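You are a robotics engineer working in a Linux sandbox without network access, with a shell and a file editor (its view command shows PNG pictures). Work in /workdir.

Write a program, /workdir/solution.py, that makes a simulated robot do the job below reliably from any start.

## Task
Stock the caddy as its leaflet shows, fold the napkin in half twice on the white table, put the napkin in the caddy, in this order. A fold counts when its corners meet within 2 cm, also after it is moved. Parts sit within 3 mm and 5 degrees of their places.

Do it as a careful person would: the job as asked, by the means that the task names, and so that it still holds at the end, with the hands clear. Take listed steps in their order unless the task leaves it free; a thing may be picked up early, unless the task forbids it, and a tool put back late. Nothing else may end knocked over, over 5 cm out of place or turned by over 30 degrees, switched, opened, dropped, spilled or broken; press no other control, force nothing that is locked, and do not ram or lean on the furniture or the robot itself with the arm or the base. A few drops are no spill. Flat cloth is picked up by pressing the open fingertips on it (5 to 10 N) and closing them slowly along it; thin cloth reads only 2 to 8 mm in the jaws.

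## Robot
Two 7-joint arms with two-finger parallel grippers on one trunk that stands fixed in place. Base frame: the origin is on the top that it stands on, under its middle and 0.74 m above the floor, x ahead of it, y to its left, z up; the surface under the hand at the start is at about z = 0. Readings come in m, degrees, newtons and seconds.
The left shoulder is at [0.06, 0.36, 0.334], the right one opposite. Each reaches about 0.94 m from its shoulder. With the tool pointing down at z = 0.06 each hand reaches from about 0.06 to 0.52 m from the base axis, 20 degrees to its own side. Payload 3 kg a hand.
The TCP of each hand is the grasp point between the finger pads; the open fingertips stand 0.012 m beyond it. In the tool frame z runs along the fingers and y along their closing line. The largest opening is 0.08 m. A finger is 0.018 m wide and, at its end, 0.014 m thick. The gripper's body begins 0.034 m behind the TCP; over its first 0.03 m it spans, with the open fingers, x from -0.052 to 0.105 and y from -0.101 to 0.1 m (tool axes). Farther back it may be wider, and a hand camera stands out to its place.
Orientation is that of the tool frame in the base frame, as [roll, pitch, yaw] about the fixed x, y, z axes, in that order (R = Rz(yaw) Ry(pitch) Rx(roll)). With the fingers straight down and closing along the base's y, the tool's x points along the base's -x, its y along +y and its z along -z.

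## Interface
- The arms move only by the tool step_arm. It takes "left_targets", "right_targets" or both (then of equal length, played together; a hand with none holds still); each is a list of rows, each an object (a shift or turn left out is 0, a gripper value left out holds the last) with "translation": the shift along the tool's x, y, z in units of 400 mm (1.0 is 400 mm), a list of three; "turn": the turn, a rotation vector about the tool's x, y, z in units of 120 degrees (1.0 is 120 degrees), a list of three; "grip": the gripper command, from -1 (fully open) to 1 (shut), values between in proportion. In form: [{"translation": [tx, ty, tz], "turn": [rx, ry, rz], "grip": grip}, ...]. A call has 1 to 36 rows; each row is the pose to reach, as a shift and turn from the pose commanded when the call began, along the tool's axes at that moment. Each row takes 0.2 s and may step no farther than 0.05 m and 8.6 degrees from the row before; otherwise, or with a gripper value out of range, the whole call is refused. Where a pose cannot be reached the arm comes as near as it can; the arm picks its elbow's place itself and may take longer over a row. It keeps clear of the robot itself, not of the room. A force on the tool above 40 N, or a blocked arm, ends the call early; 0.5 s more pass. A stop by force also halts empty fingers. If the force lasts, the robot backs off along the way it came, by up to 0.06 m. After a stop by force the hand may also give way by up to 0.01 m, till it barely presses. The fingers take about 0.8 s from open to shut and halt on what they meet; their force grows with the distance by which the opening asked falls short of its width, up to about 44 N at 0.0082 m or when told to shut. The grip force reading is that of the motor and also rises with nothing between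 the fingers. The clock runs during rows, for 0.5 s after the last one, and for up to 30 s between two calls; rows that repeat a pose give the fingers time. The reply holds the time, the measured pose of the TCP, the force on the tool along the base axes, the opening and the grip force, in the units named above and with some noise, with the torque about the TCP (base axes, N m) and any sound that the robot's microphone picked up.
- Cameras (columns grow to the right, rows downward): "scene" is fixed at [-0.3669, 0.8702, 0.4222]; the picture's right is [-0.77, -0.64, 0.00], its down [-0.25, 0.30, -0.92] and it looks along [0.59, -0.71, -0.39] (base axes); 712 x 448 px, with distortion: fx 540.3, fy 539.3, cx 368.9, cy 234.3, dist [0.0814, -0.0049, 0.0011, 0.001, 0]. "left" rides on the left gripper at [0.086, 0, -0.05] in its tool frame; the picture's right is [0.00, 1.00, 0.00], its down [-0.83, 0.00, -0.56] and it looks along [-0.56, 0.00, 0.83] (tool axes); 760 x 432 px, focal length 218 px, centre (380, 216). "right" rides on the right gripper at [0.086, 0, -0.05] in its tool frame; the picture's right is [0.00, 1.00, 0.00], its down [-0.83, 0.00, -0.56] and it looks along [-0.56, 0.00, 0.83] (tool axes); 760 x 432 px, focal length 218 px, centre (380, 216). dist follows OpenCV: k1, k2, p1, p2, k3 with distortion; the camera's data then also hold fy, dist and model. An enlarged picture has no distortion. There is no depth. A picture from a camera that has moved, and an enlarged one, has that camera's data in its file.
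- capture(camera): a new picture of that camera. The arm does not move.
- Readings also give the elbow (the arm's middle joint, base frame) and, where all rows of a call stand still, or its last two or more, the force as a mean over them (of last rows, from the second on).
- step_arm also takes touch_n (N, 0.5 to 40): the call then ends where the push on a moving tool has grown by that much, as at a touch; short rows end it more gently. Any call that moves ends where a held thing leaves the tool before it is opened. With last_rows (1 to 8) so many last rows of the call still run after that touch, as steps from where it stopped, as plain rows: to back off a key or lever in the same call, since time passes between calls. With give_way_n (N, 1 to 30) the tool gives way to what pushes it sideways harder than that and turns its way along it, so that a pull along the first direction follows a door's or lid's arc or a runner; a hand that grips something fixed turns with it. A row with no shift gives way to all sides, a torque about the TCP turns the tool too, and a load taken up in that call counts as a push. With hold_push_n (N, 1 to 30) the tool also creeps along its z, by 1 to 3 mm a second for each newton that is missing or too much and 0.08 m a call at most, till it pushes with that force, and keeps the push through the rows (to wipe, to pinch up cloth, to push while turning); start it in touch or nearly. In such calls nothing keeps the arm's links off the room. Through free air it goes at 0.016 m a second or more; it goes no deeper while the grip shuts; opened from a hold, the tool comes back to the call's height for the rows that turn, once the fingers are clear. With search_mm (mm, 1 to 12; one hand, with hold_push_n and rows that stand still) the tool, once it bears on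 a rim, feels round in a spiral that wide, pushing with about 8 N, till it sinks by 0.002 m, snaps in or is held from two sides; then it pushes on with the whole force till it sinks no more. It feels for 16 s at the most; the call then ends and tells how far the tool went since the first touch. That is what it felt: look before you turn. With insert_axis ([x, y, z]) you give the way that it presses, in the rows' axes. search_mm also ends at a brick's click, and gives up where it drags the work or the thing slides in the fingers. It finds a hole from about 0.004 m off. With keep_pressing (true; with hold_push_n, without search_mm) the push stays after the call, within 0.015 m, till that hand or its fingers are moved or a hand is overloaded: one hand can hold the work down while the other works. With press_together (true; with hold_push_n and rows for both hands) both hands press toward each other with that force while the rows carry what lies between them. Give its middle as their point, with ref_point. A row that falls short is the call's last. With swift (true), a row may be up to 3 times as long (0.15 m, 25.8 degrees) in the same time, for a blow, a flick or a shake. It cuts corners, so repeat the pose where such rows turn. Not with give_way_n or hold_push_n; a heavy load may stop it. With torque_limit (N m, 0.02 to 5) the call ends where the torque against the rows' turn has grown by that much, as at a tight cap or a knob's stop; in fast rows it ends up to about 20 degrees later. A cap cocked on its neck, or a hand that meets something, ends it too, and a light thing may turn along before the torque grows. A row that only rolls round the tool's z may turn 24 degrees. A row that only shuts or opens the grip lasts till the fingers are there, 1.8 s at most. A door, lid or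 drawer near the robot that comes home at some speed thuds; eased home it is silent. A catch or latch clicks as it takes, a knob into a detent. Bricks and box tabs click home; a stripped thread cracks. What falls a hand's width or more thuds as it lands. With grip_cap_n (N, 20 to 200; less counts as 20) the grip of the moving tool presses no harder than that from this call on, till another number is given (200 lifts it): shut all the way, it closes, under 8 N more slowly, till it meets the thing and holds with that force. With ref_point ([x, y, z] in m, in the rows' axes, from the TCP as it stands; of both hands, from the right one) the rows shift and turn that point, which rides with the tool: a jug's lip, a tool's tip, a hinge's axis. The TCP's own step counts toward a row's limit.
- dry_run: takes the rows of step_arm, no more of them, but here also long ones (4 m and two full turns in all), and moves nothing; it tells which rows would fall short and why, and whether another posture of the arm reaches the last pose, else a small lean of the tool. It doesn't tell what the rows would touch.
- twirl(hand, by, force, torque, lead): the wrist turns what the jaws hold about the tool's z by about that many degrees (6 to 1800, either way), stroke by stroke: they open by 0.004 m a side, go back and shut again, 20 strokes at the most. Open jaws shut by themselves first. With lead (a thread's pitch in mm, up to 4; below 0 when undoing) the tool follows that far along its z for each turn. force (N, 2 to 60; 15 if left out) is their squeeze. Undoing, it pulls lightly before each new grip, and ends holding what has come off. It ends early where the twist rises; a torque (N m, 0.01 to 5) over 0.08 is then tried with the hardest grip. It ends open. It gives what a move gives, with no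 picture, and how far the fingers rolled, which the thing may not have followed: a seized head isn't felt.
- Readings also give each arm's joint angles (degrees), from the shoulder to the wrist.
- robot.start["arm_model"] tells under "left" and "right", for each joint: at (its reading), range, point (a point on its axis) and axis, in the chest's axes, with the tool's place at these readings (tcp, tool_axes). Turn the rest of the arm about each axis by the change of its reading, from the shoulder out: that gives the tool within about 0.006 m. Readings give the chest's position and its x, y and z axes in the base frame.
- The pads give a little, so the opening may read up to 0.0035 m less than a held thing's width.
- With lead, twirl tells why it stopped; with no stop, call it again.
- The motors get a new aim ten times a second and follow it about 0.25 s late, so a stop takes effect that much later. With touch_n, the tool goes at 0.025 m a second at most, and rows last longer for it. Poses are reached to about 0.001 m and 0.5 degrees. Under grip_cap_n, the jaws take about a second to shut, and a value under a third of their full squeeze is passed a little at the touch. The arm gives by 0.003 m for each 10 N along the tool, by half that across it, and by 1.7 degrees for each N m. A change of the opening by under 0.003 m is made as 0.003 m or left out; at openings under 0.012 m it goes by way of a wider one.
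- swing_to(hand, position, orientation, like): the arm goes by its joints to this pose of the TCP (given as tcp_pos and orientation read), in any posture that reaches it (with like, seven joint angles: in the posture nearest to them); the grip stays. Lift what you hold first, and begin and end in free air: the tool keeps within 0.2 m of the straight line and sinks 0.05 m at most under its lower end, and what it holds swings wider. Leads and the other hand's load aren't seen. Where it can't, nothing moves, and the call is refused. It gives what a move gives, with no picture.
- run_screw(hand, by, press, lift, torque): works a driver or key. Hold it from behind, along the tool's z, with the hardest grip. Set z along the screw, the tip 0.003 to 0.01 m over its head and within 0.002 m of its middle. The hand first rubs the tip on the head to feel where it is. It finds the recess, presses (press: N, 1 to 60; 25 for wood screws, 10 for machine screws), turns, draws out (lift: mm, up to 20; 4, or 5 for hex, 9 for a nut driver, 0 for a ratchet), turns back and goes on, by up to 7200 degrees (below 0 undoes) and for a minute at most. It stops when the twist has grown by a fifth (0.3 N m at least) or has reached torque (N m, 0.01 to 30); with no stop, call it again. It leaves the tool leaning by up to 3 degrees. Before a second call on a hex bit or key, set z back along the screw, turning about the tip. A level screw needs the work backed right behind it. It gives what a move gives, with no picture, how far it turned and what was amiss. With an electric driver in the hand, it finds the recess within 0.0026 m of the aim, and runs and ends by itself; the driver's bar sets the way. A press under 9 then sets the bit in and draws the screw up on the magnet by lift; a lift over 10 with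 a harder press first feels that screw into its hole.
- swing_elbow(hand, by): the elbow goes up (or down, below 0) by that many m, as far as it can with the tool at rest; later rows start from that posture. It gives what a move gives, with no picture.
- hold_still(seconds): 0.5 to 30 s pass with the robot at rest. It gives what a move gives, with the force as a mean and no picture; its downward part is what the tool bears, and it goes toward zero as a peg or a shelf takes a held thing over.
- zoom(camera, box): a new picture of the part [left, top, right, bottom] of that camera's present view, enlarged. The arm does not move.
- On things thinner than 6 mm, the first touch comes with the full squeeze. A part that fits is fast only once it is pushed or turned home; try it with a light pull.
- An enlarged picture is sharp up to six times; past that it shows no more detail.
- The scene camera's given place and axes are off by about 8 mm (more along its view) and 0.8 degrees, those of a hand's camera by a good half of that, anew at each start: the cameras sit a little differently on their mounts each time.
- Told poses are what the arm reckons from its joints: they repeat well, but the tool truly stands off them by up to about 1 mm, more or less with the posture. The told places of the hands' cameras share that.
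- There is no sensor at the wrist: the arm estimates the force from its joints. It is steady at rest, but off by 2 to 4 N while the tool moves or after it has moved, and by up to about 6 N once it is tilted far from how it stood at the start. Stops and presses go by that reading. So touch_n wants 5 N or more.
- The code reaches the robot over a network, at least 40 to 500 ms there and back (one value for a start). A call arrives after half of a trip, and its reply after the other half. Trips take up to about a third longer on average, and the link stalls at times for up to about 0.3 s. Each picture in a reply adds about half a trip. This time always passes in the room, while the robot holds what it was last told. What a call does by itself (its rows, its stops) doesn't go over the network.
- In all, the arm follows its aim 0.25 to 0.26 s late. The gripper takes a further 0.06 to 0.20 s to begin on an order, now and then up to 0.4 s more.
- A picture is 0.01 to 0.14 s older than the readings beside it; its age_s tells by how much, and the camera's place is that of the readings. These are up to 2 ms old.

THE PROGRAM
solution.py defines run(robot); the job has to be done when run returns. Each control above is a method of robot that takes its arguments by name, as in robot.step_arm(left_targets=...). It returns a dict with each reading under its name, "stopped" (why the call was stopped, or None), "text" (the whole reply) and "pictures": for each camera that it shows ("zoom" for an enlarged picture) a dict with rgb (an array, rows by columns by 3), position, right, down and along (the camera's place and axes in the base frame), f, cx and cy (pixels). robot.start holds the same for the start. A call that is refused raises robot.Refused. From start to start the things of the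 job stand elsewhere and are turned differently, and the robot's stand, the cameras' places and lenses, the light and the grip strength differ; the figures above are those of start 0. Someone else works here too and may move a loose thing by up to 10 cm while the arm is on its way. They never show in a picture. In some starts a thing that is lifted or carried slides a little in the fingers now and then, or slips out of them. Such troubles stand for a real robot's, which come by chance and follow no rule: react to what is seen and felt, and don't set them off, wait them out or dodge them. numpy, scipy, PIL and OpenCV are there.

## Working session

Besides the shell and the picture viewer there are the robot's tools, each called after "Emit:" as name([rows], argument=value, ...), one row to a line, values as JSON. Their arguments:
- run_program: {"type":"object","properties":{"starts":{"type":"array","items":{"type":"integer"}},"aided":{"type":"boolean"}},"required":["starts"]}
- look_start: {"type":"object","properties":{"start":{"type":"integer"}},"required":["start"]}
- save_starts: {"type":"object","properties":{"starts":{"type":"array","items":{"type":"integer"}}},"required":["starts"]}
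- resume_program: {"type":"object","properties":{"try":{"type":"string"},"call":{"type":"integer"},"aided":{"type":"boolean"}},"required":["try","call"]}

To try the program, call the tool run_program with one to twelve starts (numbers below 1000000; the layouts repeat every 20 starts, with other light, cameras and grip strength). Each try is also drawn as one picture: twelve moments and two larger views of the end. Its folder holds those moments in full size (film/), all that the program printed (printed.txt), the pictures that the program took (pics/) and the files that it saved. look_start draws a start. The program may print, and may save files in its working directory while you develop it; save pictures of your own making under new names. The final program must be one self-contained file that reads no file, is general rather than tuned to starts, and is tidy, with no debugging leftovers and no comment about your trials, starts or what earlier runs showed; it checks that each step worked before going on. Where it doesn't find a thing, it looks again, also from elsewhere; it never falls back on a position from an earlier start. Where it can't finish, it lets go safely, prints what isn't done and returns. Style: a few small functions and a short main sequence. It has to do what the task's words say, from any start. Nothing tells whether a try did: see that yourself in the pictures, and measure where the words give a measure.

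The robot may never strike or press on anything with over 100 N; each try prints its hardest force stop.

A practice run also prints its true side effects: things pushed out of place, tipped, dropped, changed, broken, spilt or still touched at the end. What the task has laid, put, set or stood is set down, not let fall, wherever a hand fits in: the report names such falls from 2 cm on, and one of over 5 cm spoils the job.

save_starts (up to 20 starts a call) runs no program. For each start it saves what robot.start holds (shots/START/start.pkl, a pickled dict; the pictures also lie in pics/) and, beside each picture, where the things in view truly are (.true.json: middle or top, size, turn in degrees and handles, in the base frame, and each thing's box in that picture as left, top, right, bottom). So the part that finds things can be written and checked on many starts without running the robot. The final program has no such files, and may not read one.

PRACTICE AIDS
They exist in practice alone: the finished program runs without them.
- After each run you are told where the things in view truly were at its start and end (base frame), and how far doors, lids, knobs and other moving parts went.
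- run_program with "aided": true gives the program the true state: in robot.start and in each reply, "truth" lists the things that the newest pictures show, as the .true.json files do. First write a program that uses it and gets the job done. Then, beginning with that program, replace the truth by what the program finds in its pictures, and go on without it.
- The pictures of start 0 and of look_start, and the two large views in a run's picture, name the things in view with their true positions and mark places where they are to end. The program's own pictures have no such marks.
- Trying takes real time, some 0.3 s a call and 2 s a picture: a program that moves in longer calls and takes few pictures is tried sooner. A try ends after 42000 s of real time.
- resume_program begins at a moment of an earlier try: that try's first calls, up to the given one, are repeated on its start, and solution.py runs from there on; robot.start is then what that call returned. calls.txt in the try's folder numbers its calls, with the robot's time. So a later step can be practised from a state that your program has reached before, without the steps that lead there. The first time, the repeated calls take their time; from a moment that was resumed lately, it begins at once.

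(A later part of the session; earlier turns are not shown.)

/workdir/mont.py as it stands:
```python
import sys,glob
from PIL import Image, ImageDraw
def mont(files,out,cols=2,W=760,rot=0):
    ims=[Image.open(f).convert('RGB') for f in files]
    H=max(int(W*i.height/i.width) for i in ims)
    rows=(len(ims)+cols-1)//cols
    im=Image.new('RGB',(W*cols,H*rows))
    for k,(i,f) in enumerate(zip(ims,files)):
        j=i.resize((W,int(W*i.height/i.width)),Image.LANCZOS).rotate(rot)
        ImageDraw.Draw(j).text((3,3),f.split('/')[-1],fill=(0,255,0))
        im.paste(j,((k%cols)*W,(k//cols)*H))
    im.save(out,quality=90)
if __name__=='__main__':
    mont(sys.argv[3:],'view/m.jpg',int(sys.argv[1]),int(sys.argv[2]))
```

View /workdir/view/l.png

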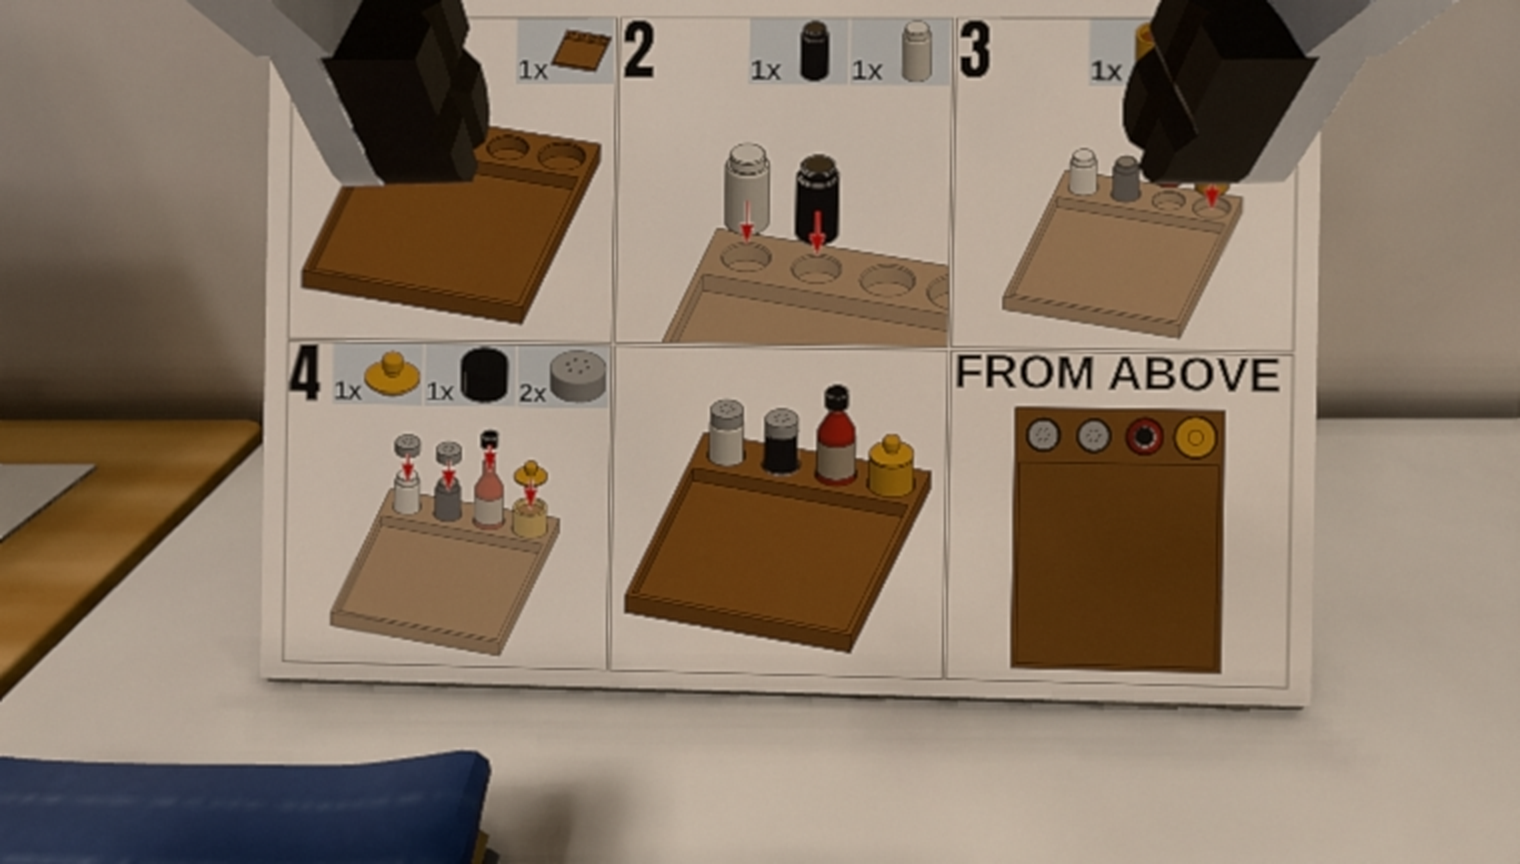

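View /workdir/view/m.jpg

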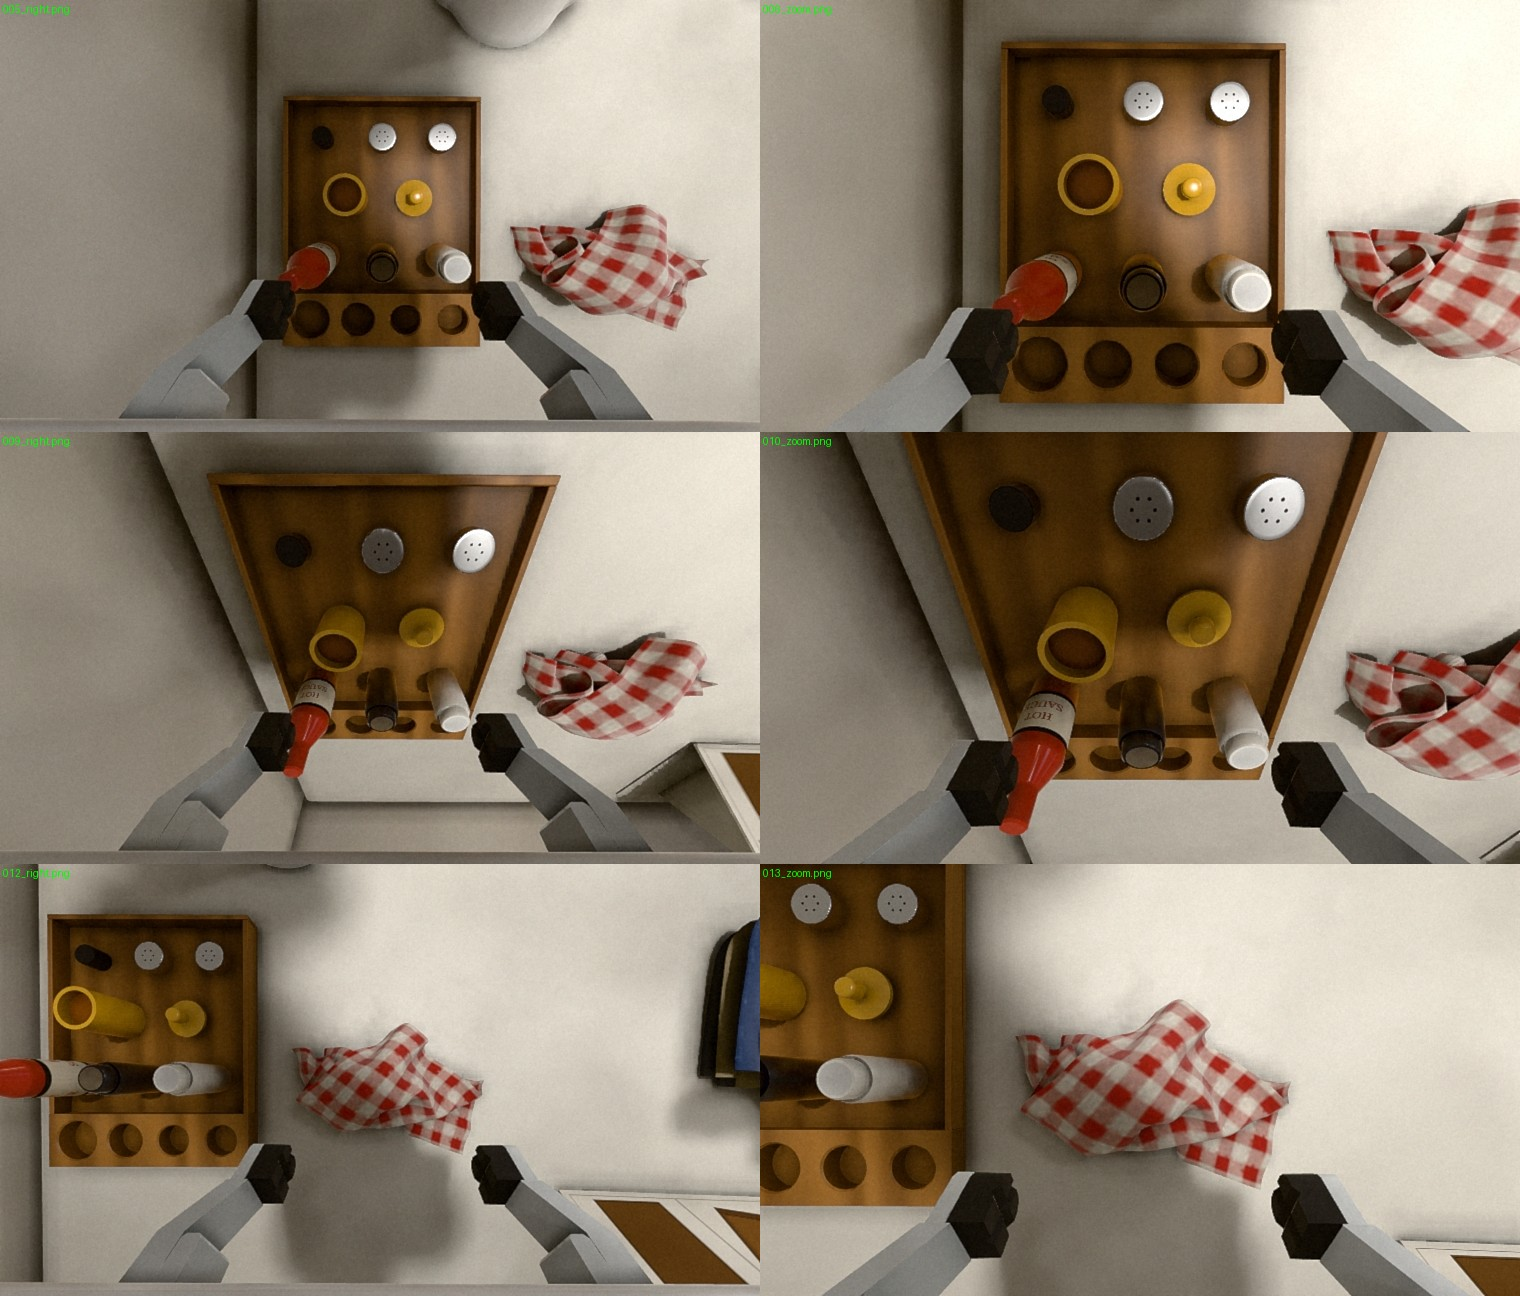

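```bash
cd /workdir && mkdir -p src exp
cat > src/10_motion.py <<'E'
import cv2
import numpy as np
from scipy import ndimage
from scipy.optimize import least_squares
from scipy.spatial.transform import Rotation

HANDS = ("left", "right")
UP = np.array([0.0, 0.0, 1.0])
WIDEST = 0.08


def down(yaw=0.0, tilt=0.0):
    """Fingers down, turned by yaw; a positive tilt leans the hand away from its camera."""
    return Rotation.from_euler("yz", [180 + tilt, yaw], degrees=True)


def at(xy, z):
    return np.array([xy[0], xy[1], z], float)


class Arms:
    def __init__(self, robot):
        self.robot = robot
        self.now = dict(robot.start)

    def call(self, name, **arguments):
        reply = getattr(self.robot, name)(**arguments)
        self.now.update(reply)
        return reply

    def place(self, hand):
        return np.array(self.now[hand + "_tcp_pos"], float)

    def turn(self, hand):
        return Rotation.from_euler("xyz", self.now[hand + "_orientation"], degrees=True)

    def gap(self, hand):
        return self.now[hand + "_finger_gap"]

    def force(self, hand):
        return np.array(self.now[hand + "_ft_force"], float)

    def rows(self, hand, poses):
        back, origin = self.turn(hand).inv(), self.place(hand)
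        rows = []
        for place, turn, gap in poses:
            row = {"translation": (back.apply(place - origin) / 0.4).tolist(),
                   "turn": ((back * turn).as_rotvec(degrees=True) / 120).tolist()}
            if gap is not None:
                row["grip"] = float(np.clip(1 - 2 * gap / WIDEST, -1, 1))
            rows.append(row)
        return rows

    def play(self, tracks, **options):
        length = len(next(iter(tracks.values())))
        for first in range(0, length, 36):
            targets = {hand + "_targets": self.rows(hand, poses[first:first + 36]) for hand, poses in tracks.items()}
            reply = self.call("step_arm", **targets, **options)
            if reply["stopped"]:
                break
        return reply

    def tracks(self, routes, speed=0.2):
        last = {hand: (self.place(hand), self.turn(hand)) for hand in routes}
        tracks = {hand: [] for hand in routes}
        for leg in zip(*routes.values()):
            steps = {}
            for hand, (place, turn, *gap) in zip(routes, leg):
                turn = last[hand][1] if turn is None else turn
                steps[hand] = (place - last[hand][0], (last[hand][1].inv() * turn).as_rotvec(), gap[0] if gap else None)
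            count = max(max(np.linalg.norm(s) / (0.2 * speed), np.linalg.norm(r) / 0.14) for s, r, _ in steps.values())
            count = max(1, int(np.ceil(count)))
            for hand, (shift, roll, gap) in steps.items():
                place, turn = last[hand]
                for share in np.arange(1, count + 1) / count:
                    tracks[hand].append((place + share * shift, turn * Rotation.from_rotvec(share * roll), gap))
                last[hand] = tracks[hand][-1][:2]
        return tracks

    def travel(self, routes, speed=0.2, **options):
        return self.play(self.tracks(routes, speed), **options)

    def move(self, hand, place, turn=None, gap=None, speed=0.2, **options):
        return self.travel({hand: [(np.asarray(place, float), turn, gap)]}, speed, **options)

    def grip(self, hands, gaps, **options):
        return self.play({h: [(self.place(h), self.turn(h), gap) for gap in gaps] for h in hands}, **options)
E
cat > exp/dev.py <<'E'

import time, pickle
np.set_printoptions(precision=4, suppress=True, linewidth=200)
LOG=[]
_call=Arms.call
STD=('time_s','left_','right_','chest','left j','right j')
def _dbg(self,name,**kw):
    t=time.time()
    r=_call(self,name,**kw)
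    LOG.append((name,kw,{k:v for k,v in self.now.items() if k not in('pictures','arm_model')}))
    if name in('step_arm','hold_still','swing_to','swing_elbow') and VERB:
        hs=[h for h in HANDS if h+'_targets' in kw or kw.get('hand')==h] or HANDS
        extra=' | '.join(l for l in r['text'].split('\n') if not l.startswith(STD))
        opt={k:v for k,v in kw.items() if 'targets' not in k}
        print(f"#{len(LOG)} t={r['time_s']}",*[f"{h[0]} {self.place(h)} o{r[h+'_orientation']} F{r[h+'_ft_force']} g{self.gap(h)}/{r[h+'_grasp_force']}" for h in hs],opt or '',r['stopped'] or '',extra)
    return r
Arms.call=_dbg
VERB=True
def dump():
    pickle.dump(LOG,open('log.pkl','wb'))
def truth(arms,name):
    return [t for t in arms.now['truth'] if t['name']==name]
def run(robot):
    t=time.time()
    try: main(Arms(robot))
    finally:
        dump(); print('real',time.time()-t, time.strftime('%H:%M:%S')); print('.\n'*3+' '*2500)
E
cat > build.sh <<'E'
#!/bin/bash
cat src/[0-8]*.py exp/dev.py "$1" > solution.py && python3 -m py_compile solution.py && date
E
chmod +x build.sh
cat > exp/e2.py <<'E'
def nap(a):
    t=truth(a,'napkin')
    if t: print('   napkin',t[0]['own_corners'],t[0]['lies_open'],t[0]['top_z'])
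    return np.array(t[0]['own_corners']) if t else None
def probe(a):
    for p in [(0.254,-0.447,0.02),(0.254,-0.447,0.12),(0.254,-0.52,0.02),(0.254,-0.52,0.12),(0.254,-0.593,0.02),(0.328,-0.48,0.03),(0.48,-0.605,0.06)]:
        for yaw,tilt in [(-90,0),(0,0),(-45,0),(0,15)]:
            tr=a.tracks({'right':[(at(p,0.2),down(yaw,tilt)),(np.array(p),None)]})
            r=a.robot.dry_run(right_targets=a.rows('right',tr['right']))
            print(p,yaw,tilt,r['text'][:400])
    print({k:v for k,v in r.items() if k!='truth'})
    a.travel({'right':[(np.array([0.4,-0.3,0.25]),down(0))],'left':[(np.array([0.4,0.05,0.25]),down(-90,-56))]})
    a.call('capture',camera='left'); a.call('zoom',camera='left',box=[230,66,530,366])
    a.move('right',[0.4,-0.3,0.25],down(-90))
    a.call('zoom',camera='left',box=[230,66,530,366])
    a.call('capture',camera='right')
    a.move('right',[0.48,-0.55,0.25],down(-90))
    a.call('capture',camera='right')
    a.move('right',[0.48,-0.55,0.25],down(-45))
    a.call('capture',camera='right')
def pinch(a,h,xy,yaw,w=0.04):
    a.travel({h:[(at(xy,0.12),down(yaw),w),(at(xy,0.025),None,w)]})
    a.move(h,at(xy,0.0),speed=0.02,touch_n=6)
    a.grip([h],[w]*3+list(np.linspace(w,0,8))+[0,0],hold_push_n=7)
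def top(a,xy=(0.44,-0.15),z=0.28):
    a.travel({'right':[(at(xy,z),down(0,34),0.08)],'left':[(np.array([0.35,0.25,0.35]),down(0),0.08)]})
    a.call('capture',camera='right'); return nap(a)
def main(a):
    if abs(a.place('left')[0]-0.6273)<0.002: return probe(a)
    c=nap(a)
    a.move('right',[0.3,-0.48,0.25],down(90,-40))
    d=np.array([-0.8,-0.6]); 
    pinch(a,'left',c[2][:2]+0.025*d,np.degrees(np.arctan2(-d[1],-d[0])))
    a.call('capture',camera='left'); nap(a)
    a.travel({'left':[(np.array([0.45,-0.14,0.2]),None),(np.array([0.4,-0.15,0.5]),down(0))]})
    a.call('capture',camera='left'); a.call('capture',camera='right'); nap(a)
    a.travel({'left':[(np.array([0.38,-0.28,0.45]),None),(np.array([0.38,-0.2,0.3]),None),(np.array([0.38,0.0,0.08]),down(60)),(np.array([0.38,0.1,0.03]),down(90))]})
    a.call('capture',camera='right'); nap(a)
    a.grip(['left'],[0.05,0.05]); a.move('left',[0.38,0.12,0.2])
    c=top(a)
    a.call('zoom',camera='right',box=[200,60,560,330])
E
./build.sh exp/e2.py
```

```text
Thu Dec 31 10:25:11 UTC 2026
```

Emit:
run_program(starts=[4,6], aided=true)

```text
start 4: the program ran to its end; ended at 14 s after 38 calls; force stops 0; side effects: none; picture: runs/003_start4/film.png
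truly, at the start (base frame, m): white salt shaker middle [0.402, -0.447, 0.04], turned 90.0 degrees; black pepper shaker middle [0.402, -0.52, 0.04], turned 90.0 degrees; hot sauce bottle middle [0.402, -0.593, 0.064], turned -90.0 degrees; honey pot middle [0.328, -0.56, 0.031], turned 90.0 degrees; honey pot lid middle [0.328, -0.48, 0.021], turned 90.0 degrees; steel shaker cap middle [0.254, -0.447, 0.014], turned 90.0 degrees; steel shaker cap middle [0.254, -0.52, 0.014], turned 90.0 degrees; black sauce cap middle [0.254, -0.593, 0.015], turned 90.0 degrees; napkin middle [0.411, -0.239, 0.024], its own corners [[0.364, -0.354, 0.004], [0.411, -0.261, 0.001], [0.502, -0.132, 0.001], [0.342, -0.228, 0.006]], 22% lying open; white table top [0.365, -0.085, 0.0], turned -90.0 degrees; caddy top [0.328, -0.52, 0.006], turned -90.0 degrees; wooden table caddy middle [0.357, -0.52, 0.011], turned -90.0 degrees; leaflet middle [0.649, 0.197, 0.133], turned -92.0 degrees
truly, at the end (base frame, m): white salt shaker middle [0.402, -0.447, 0.04], turned 90.0 degrees; black pepper shaker middle [0.402, -0.52, 0.04], turned 90.0 degrees; hot sauce bottle middle [0.402, -0.593, 0.064], turned -90.0 degrees; honey pot middle [0.328, -0.56, 0.031], turned 90.0 degrees; honey pot lid middle [0.328, -0.48, 0.021], turned 90.0 degrees; steel shaker cap middle [0.254, -0.447, 0.014], turned 90.0 degrees; steel shaker cap middle [0.254, -0.52, 0.014], turned 90.0 degrees; black sauce cap middle [0.254, -0.593, 0.015], turned 90.0 degrees; napkin middle [0.411, -0.239, 0.024], its own corners [[0.364, -0.354, 0.004], [0.411, -0.261, 0.001], [0.502, -0.132, 0.001], [0.342, -0.228, 0.006]], 22% lying open; white table top [0.365, -0.085, 0.0], turned -90.0 degrees; caddy top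 [0.328, -0.52, 0.006], turned -90.0 degrees; wooden table caddy middle [0.357, -0.52, 0.011], turned -90.0 degrees; leaflet middle [0.649, 0.197, 0.133], turned -92.0 degrees; folded beige shorts middle [0.346, 0.325, 0.024], turned -89.0 degrees; blue shorts middle [0.334, 0.352, 0.04], its own corners (two of the hem, then the upper outer ends) [[0.391, 0.168, 0.034], [0.407, 0.186, 0.042], [0.487, 0.3, 0.033], [0.487, 0.289, 0.042]], the middle of its top edge [0.495, 0.48, 0.048], 33% lying open; folded grey shorts middle [0.338, 0.322, 0.008], turned -91.0 degrees

start 6: the program ran to its end; ended at 33 s after 15 calls; force stops 0; side effects: none; picture: runs/003_start6/film.png
truly, at the start (base frame, m): white salt shaker middle [0.402, -0.447, 0.04], turned 90.0 degrees; black pepper shaker middle [0.402, -0.52, 0.04], turned 90.0 degrees; hot sauce bottle middle [0.402, -0.593, 0.064], turned -90.0 degrees; honey pot middle [0.328, -0.56, 0.031], turned 90.0 degrees; honey pot lid middle [0.328, -0.48, 0.021], turned 90.0 degrees; steel shaker cap middle [0.254, -0.447, 0.014], turned 90.0 degrees; steel shaker cap middle [0.254, -0.52, 0.014], turned 90.0 degrees; black sauce cap middle [0.254, -0.593, 0.015], turned 90.0 degrees; napkin middle [0.411, -0.239, 0.024], its own corners [[0.364, -0.354, 0.004], [0.411, -0.261, 0.001], [0.502, -0.132, 0.001], [0.342, -0.228, 0.006]], 22% lying open; white table top [0.365, -0.085, 0.0], turned -90.0 degrees; caddy top [0.328, -0.52, 0.006], turned -90.0 degrees; wooden table caddy middle [0.357, -0.52, 0.011], turned -90.0 degrees; leaflet middle [0.67, 0.295, 0.133], turned -87.0 degrees
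truly, at the end (base frame, m): white salt shaker middle [0.402, -0.447, 0.04], turned 90.0 degrees; black pepper shaker middle [0.402, -0.52, 0.04], turned 90.0 degrees; hot sauce bottle middle [0.402, -0.593, 0.064], turned -90.0 degrees; honey pot middle [0.328, -0.56, 0.031], turned 90.0 degrees; honey pot lid middle [0.328, -0.48, 0.021], turned 90.0 degrees; steel shaker cap middle [0.254, -0.447, 0.014], turned 90.0 degrees; steel shaker cap middle [0.254, -0.52, 0.014], turned 90.0 degrees; black sauce cap middle [0.254, -0.593, 0.015], turned 90.0 degrees; napkin middle [0.342, -0.104, 0.012], its own corners [[0.303, -0.286, 0.001], [0.255, -0.159, 0.001], [0.4, 0.118, 0.007], [0.326, -0.182, 0.029]], 30% lying open; white table top [0.365, -0.085, 0.0], turned -90.0 degrees; caddy top [0.328, -0.52, 0.006], turned -90.0 degrees; blue shorts middle [0.334, 0.352, 0.04], its own corners (two of the hem, then the upper outer ends) [[0.391, 0.168, 0.034], [0.407, 0.186, 0.042], [0.487, 0.3, 0.033], [0.487, 0.289, 0.042]], the middle of its top edge [0.495, 0.48, 0.048], 33% lying open; folded beige shorts middle [0.346, 0.325, 0.024], turned -89.0 degrees; folded grey shorts middle [0.338, 0.322, 0.008], turned -91.0 degrees; leaflet middle [0.67, 0.295, 0.133], turned -87.0 degrees
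```

```bash
cd /workdir; cut -c1-260 runs/003_start4/printed.txt | grep -v '^[. ]*$'; cut -c1-330 runs/003_start6/printed.txt| grep -v '^[. ]*$'; python3 mont.py 2 760 $(ls runs/003_start4/pics/*.png | tail -6); cp view/m.jpg view/m1.jpg;  python3 mont.py 2 760 $(ls runs/003_start6/pics/*.png | tail -6)
```

```text
(0.254, -0.447, 0.02) -90 0 right hand would fall short: row 10, 11, 12, 13, 14, 15, 16, 17 (row 10: the arm would meet the robot's body; short by 0.013 m and 8.0 degrees; another posture of the arm reaches the last pose)
(0.254, -0.447, 0.02) 0 0 right hand would fall short: row 3, 4, 5, 6, 7, 8, 9 (row 3: the arm would meet the robot's body; short by 0.007 m and 0.0 degrees; another posture of the arm reaches the last pose)
(0.254, -0.447, 0.02) -45 0 right hand would fall short: row 5, 6, 7, 8, 9, 10, 11 (row 5: the arm would meet the robot's body; short by 0.013 m and 4.0 degrees; another posture of the arm reaches the last pose)
(0.254, -0.447, 0.02) 0 15 every row is in reach
(0.254, -0.447, 0.12) -90 0 right hand would fall short: row 10, 11, 12, 13, 14 (row 10: the arm would meet the robot's body; short by 0.013 m and 8.0 degrees; another posture of the arm reaches the last pose)
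(0.254, -0.447, 0.12) 0 0 right hand would fall short: row 3, 4, 5, 6 (row 3: the arm would meet the robot's body; short by 0.007 m and 0.0 degrees; another posture of the arm reaches the last pose)
(0.254, -0.447, 0.12) -45 0 right hand would fall short: row 5, 6, 7, 8 (row 5: the arm would meet the robot's body; short by 0.013 m and 4.0 degrees; another posture of the arm reaches the last pose)
(0.254, -0.447, 0.12) 0 15 every row is in reach
(0.254, -0.52, 0.02) -90 0 right hand would fall short: row 13, 14, 15, 16 (row 13: joint 2, 4 at its end (1 is at the shoulder); short by 0.008 m and 0.0 degrees; another posture of the arm reaches the last pose)
(0.254, -0.52, 0.02) 0 0 right hand would fall short: row 6, 7, 8, 9 (row 6: joint 2, 4 at its end (1 is at the shoulder); short by 0.008 m and 0.0 degrees; another posture of the arm reaches the last pose)
(0.254, -0.52, 0.02) -45 0 right hand would fall short: row 7, 8, 9, 10 (row 7: joint 2, 4 at its end (1 is at the shoulder); short by 0.008 m and 0.0 degrees; another posture of the arm reaches the last pose)
(0.254, -0.52, 0.02) 0 15 every row is in reach
(0.254, -0.52, 0.12) -90 0 right hand would fall short: row 13, 14 (row 13: joint 2, 4 at its end (1 is at the shoulder); short by 0.011 m and 0.0 degrees; another posture of the arm reaches the last pose)
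(0.254, -0.52, 0.12) 0 0 right hand would fall short: row 6, 7 (row 6: joint 2, 4 at its end (1 is at the shoulder); short by 0.011 m and 0.0 degrees; another posture of the arm reaches the last pose)
(0.254, -0.52, 0.12) -45 0 right hand would fall short: row 7, 8 (row 7: joint 2, 4 at its end (1 is at the shoulder); short by 0.011 m and 0.0 degrees; another posture of the arm reaches the last pose)
(0.254, -0.52, 0.12) 0 15 every row is in reach
(0.254, -0.593, 0.02) -90 0 every row is in reach
(0.254, -0.593, 0.02) 0 0 every row is in reach
(0.254, -0.593, 0.02) -45 0 every row is in reach
(0.254, -0.593, 0.02) 0 15 every row is in reach
(0.328, -0.48, 0.03) -90 0 every row is in reach
(0.328, -0.48, 0.03) 0 0 every row is in reach
(0.328, -0.48, 0.03) -45 0 every row is in reach
(0.328, -0.48, 0.03) 0 15 every row is in reach
(0.48, -0.605, 0.06) -90 0 every row is in reach
(0.48, -0.605, 0.06) 0 0 every row is in reach
(0.48, -0.605, 0.06) -45 0 every row is in reach
(0.48, -0.605, 0.06) 0 15 every row is in reach
{'stopped': None, 'text': 'every row is in reach', 'every row is in reach': '', 'pictures': {}}
#1 t=5.2 l [0.4    0.0496 0.2504] o[179.8, 56.0, 90.0] F[-0.2, -1.2, 0.7] g0.08/0.1 r [ 0.4002 -0.2996  0.2504] o[-179.9, 0.0, -179.9] F[0.6, -3.2, 0.7] g0.08/0.0   
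#4 t=8.6 r [ 0.3998 -0.3001  0.2498] o[179.9, 0.0, 89.8] F[0.2, -0.6, 1.0] g0.08/0.1   
#7 t=11.5 r [ 0.4803 -0.5494  0.2496] o[179.9, 0.0, 90.0] F[-0.4, -2.1, 0.0] g0.08/0.1   
#9 t=14.1 r [ 0.4798 -0.5515  0.2496] o[-179.9, -0.2, 135.0] F[0.1, -1.6, 2.1] g0.08/0.1   
real 48.08349132537842 10:26:22
   napkin [[0.364, -0.354, 0.004], [0.411, -0.261, 0.001], [0.502, -0.132, 0.001], [0.342, -0.228, 0.006]] 0.22 0.069
#1 t=3.2 r [ 0.2991 -0.4798  0.2503] o[-179.7, 39.9, -89.9] F[-0.1, -0.4, 0.5] g0.08/0.1   
#2 t=5.6 l [ 0.482  -0.1482  0.0256] o[179.9, 0.1, -143.2] F[0.6, -1.7, 1.0] g0.04/0.0   
#3 t=7.2 l [ 0.4813 -0.1468  0.0136] o[179.9, 0.1, -143.2] F[1.2, -1.7, 0.6] g0.04/0.1 {'touch_n': 6} stopped in row 5 (left hand): the force on the tool changed by as much as was asked; the commanded pose now lies on the row's line, as far along as the tool got stopped in row 5 (left hand): the force on the tool changed by as m
#4 t=15.8 l [ 0.4821 -0.1475  0.0136] o[-179.7, -0.1, -143.1] F[-0.6, -0.8, 7.0] g0.002/16.2 {'hold_push_n': 7}  
   napkin [[0.362, -0.35, 0.004], [0.411, -0.261, 0.001], [0.504, -0.132, 0.009], [0.347, -0.227, 0.001]] 0.21 0.064
#6 t=19.2 l [ 0.3996 -0.1516  0.4971] o[179.8, 0.1, 179.8] F[-0.4, -0.1, -1.4] g0.002/15.9   
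   napkin [[0.365, -0.089, 0.055], [0.324, -0.102, 0.218], [0.427, -0.152, 0.492], [0.352, -0.217, 0.192]] 0.11 0.493
#9 t=24.3 l [0.379  0.1013 0.0307] o[-179.9, 0.0, -89.7] F[1.3, -1.9, -0.2] g0.002/15.1   
   napkin [[0.303, -0.286, 0.001], [0.256, -0.158, 0.001], [0.379, 0.127, 0.024], [0.327, -0.181, 0.03]] 0.29 0.053
#11 t=25.9 l [0.3787 0.1008 0.0306] o[179.9, 0.2, -89.8] F[1.9, -1.2, -0.9] g0.0498/0.1   
#12 t=28.1 l [0.38 0.12 0.2 ] o[179.9, 0.1, -89.8] F[0.4, -0.9, 0.3] g0.0498/0.1   
#13 t=32.2 l [0.3509 0.2506 0.3502] o[179.9, -0.2, 179.8] F[-0.8, -1.8, -0.1] g0.0798/0.1 r [ 0.4396 -0.1501  0.2798] o[179.9, -34.1, -179.8] F[0.6, -1.2, -0.4] g0.08/0.0   
   napkin [[0.303, -0.286, 0.001], [0.255, -0.159, 0.001], [0.4, 0.118, 0.007], [0.326, -0.182, 0.029]] 0.3 0.052
real 172.72058367729187 10:28:27
```

View /workdir/view/m1.jpg

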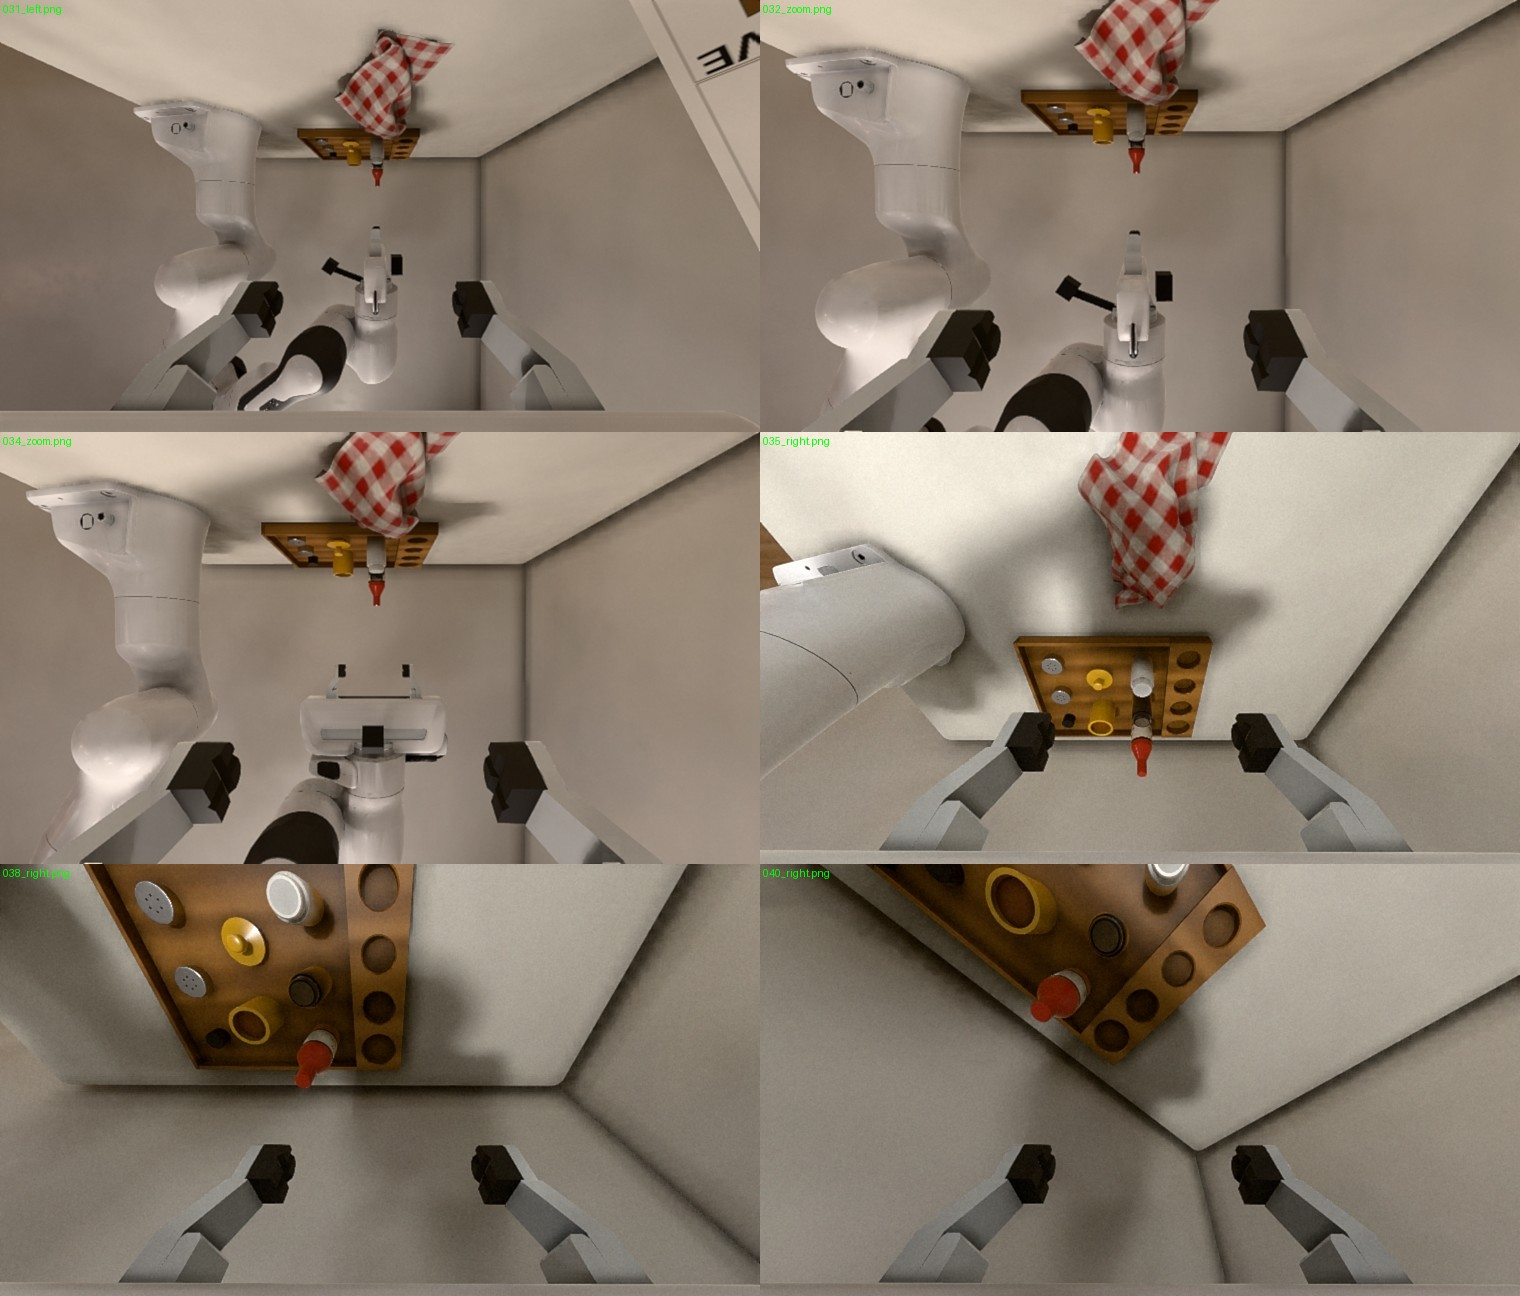

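View /workdir/view/m.jpg

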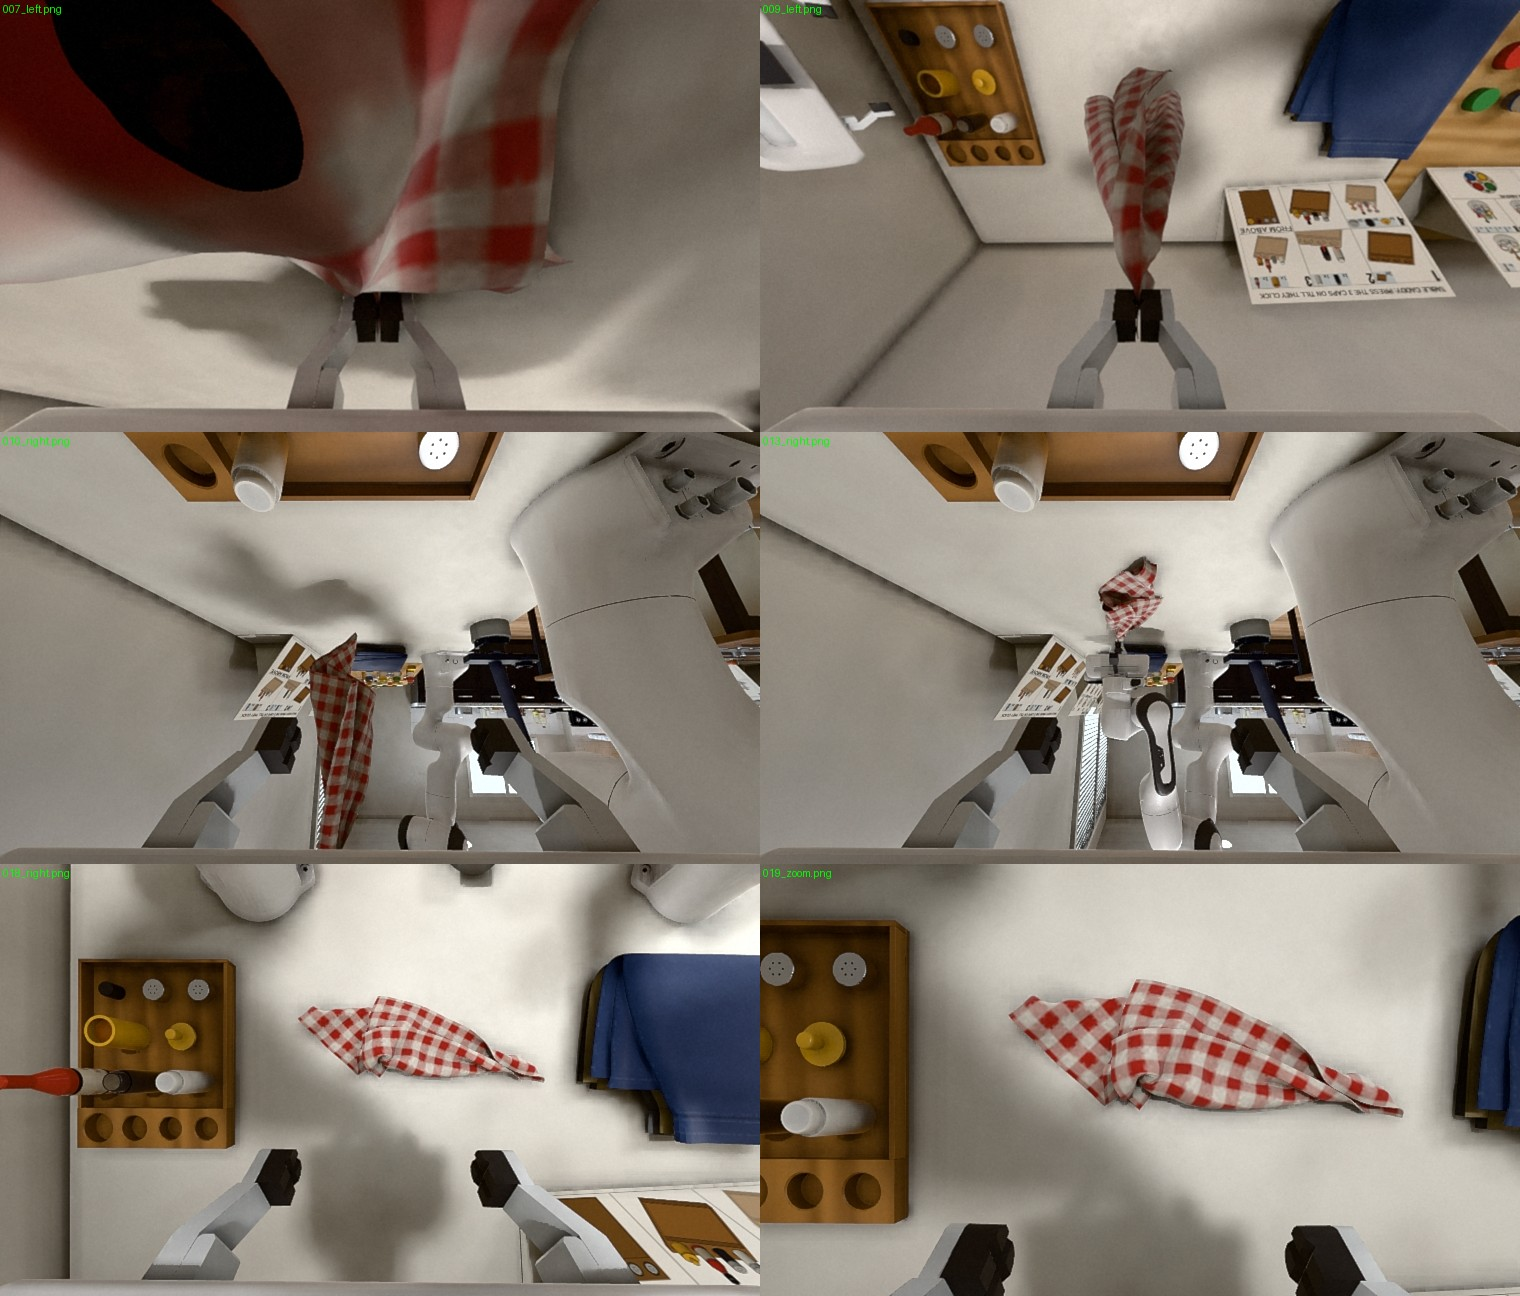

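```bash
cd /workdir
sed -i "s/r\['stopped'\] or '',extra)/extra[:170])/" exp/dev.py
cat > exp/cl.py <<'E'
def nap(a):
    t=truth(a,'napkin')
    if t: print('   napkin',t[0]['own_corners'],t[0]['lies_open'],t[0]['top_z'])
    return np.array(t[0]['own_corners']) if t else None
def P(*v): return np.array(v,float)
def unit(v): return np.asarray(v,float)/np.linalg.norm(v)
def heading(v): return np.degrees(np.arctan2(v[1],v[0]))
def pinch(a,h,xy,R,w=0.03):
    a.travel({h:[(at(xy,0.12),R,w),(at(xy,0.02),None,w)]})
    a.move(h,at(xy,0.0),speed=0.02,touch_n=6)
    z=a.place(h)[2]
    a.move(h,at(xy,z-0.002),speed=0.02)
    a.grip([h],list(np.linspace(w,0,6))+[0])
def top(a,xy=(0.44,-0.15),z=0.28):
    a.travel({'left':[(at(a.place('left'),0.2),None),(np.array([0.35,0.25,0.35]),down(-45),0.08)],'right':[(at(a.place('right'),0.2),None),(at(xy,z),down(0,34),0.08)]})
    a.call('zoom',camera='right',box=[200,90,560,310]); return nap(a)
E
cat exp/cl.py - > exp/e3.py <<'E'
def main(a):
    c=nap(a)
    a.move('right',[0.35,-0.3,0.25],down(0))
    pinch(a,'left',c[2][:2]+P(-0.004,-0.018),down(90))
    a.call('capture',camera='left')
    pinch(a,'right',c[1][:2]+P(0.017,0.01),down(30))
    a.call('capture',camera='right'); nap(a)
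    a.travel({'left':[(P(0.36,0.06,0.2),down(45)),(P(0.2,0.0,0.37),down(0))],'right':[(P(0.3,-0.17,0.2),None),(P(0.28,-0.24,0.37),down(30))]})
    a.call('capture',camera='scene'); nap(a)
    u=unit(a.place('left')-a.place('right'))
    a.travel({'left':[(a.place('left')+0.05*u,None)],'right':[(a.place('right')-0.05*u,None)]},speed=0.025,touch_n=5)
    print('dist',np.linalg.norm(a.place('left')-a.place('right')))
    a.call('hold_still',seconds=0.5)
    a.call('capture',camera='scene'); nap(a)
    a.travel({'left':[(a.place('left')-0.007*u,None)],'right':[(a.place('right')+0.007*u,None)]})
    v=P(u[1],-u[0],0)
    a.travel({h:[(a.place(h)-0.06*UP,None),(at(a.place(h)+0.33*v,0.02),None)] for h in HANDS},speed=0.15)
    a.call('capture',camera='right'); nap(a)
    a.grip(HANDS,[0.03,0.03])
    top(a)
E
./build.sh exp/e3.py
```

```text
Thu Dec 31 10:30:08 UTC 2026
```

Emit:
resume_program(try="003_start6", call=15, aided=true)

```text
start 6: the program ran to its end; ended at 77 s after 22 calls; force stops 1, the hardest at 58 N; side effects: none; picture: runs/004_start6/film.png
truly, at the start (base frame, m): white salt shaker middle [0.402, -0.447, 0.04], turned 90.0 degrees; black pepper shaker middle [0.402, -0.52, 0.04], turned 90.0 degrees; hot sauce bottle middle [0.402, -0.593, 0.064], turned -90.0 degrees; honey pot middle [0.328, -0.56, 0.031], turned 90.0 degrees; honey pot lid middle [0.328, -0.48, 0.021], turned 90.0 degrees; steel shaker cap middle [0.254, -0.447, 0.014], turned 90.0 degrees; steel shaker cap middle [0.254, -0.52, 0.014], turned 90.0 degrees; black sauce cap middle [0.254, -0.593, 0.015], turned 90.0 degrees; napkin middle [0.411, -0.239, 0.024], its own corners [[0.364, -0.354, 0.004], [0.411, -0.261, 0.001], [0.502, -0.132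, 0.001], [0.342, -0.228, 0.006]], 22% lying open; white table top [0.365, -0.085, 0.0], turned -90.0 degrees; caddy top [0.328, -0.52, 0.006], turned -90.0 degrees; wooden table caddy middle [0.357, -0.52, 0.011], turned -90.0 degrees; leaflet middle [0.67, 0.295, 0.133], turned -87.0 degrees
truly, at the end (base frame, m): white salt shaker middle [0.402, -0.447, 0.04], turned 90.0 degrees; black pepper shaker middle [0.402, -0.52, 0.04], turned 90.0 degrees; hot sauce bottle middle [0.402, -0.593, 0.064], turned -90.0 degrees; honey pot middle [0.328, -0.56, 0.031], turned 90.0 degrees; honey pot lid middle [0.328, -0.48, 0.021], turned 90.0 degrees; steel shaker cap middle [0.254, -0.447, 0.014], turned 90.0 degrees; steel shaker cap middle [0.254, -0.52, 0.014], turned 90.0 degrees; black sauce cap middle [0.254, -0.593, 0.015], turned 90.0 degrees; napkin middle [0.299, 0.039, 0.01], its own corners [[0.202, -0.07, 0.001], [0.195, -0.007, 0.032], [0.49, 0.144, 0.004], [0.271, -0.027, 0.001]], 32% lying open; white table top [0.365, -0.085, 0.0], turned -90.0 degrees; caddy top [0.328, -0.52, 0.006], turned -90.0 degrees; blue shorts middle [0.334, 0.352, 0.04], its own corners (two of the hem, then the upper outer ends) [[0.391, 0.168, 0.034], [0.407, 0.186, 0.042], [0.487, 0.3, 0.033], [0.487, 0.289, 0.042]], the middle of its top edge [0.495, 0.48, 0.048], 33% lying open; folded beige shorts middle [0.346, 0.325, 0.024], turned -89.0 degrees; folded grey shorts middle [0.338, 0.322, 0.008], turned -91.0 degrees; leaflet middle [0.67, 0.295, 0.133], turned -87.0 degrees
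```

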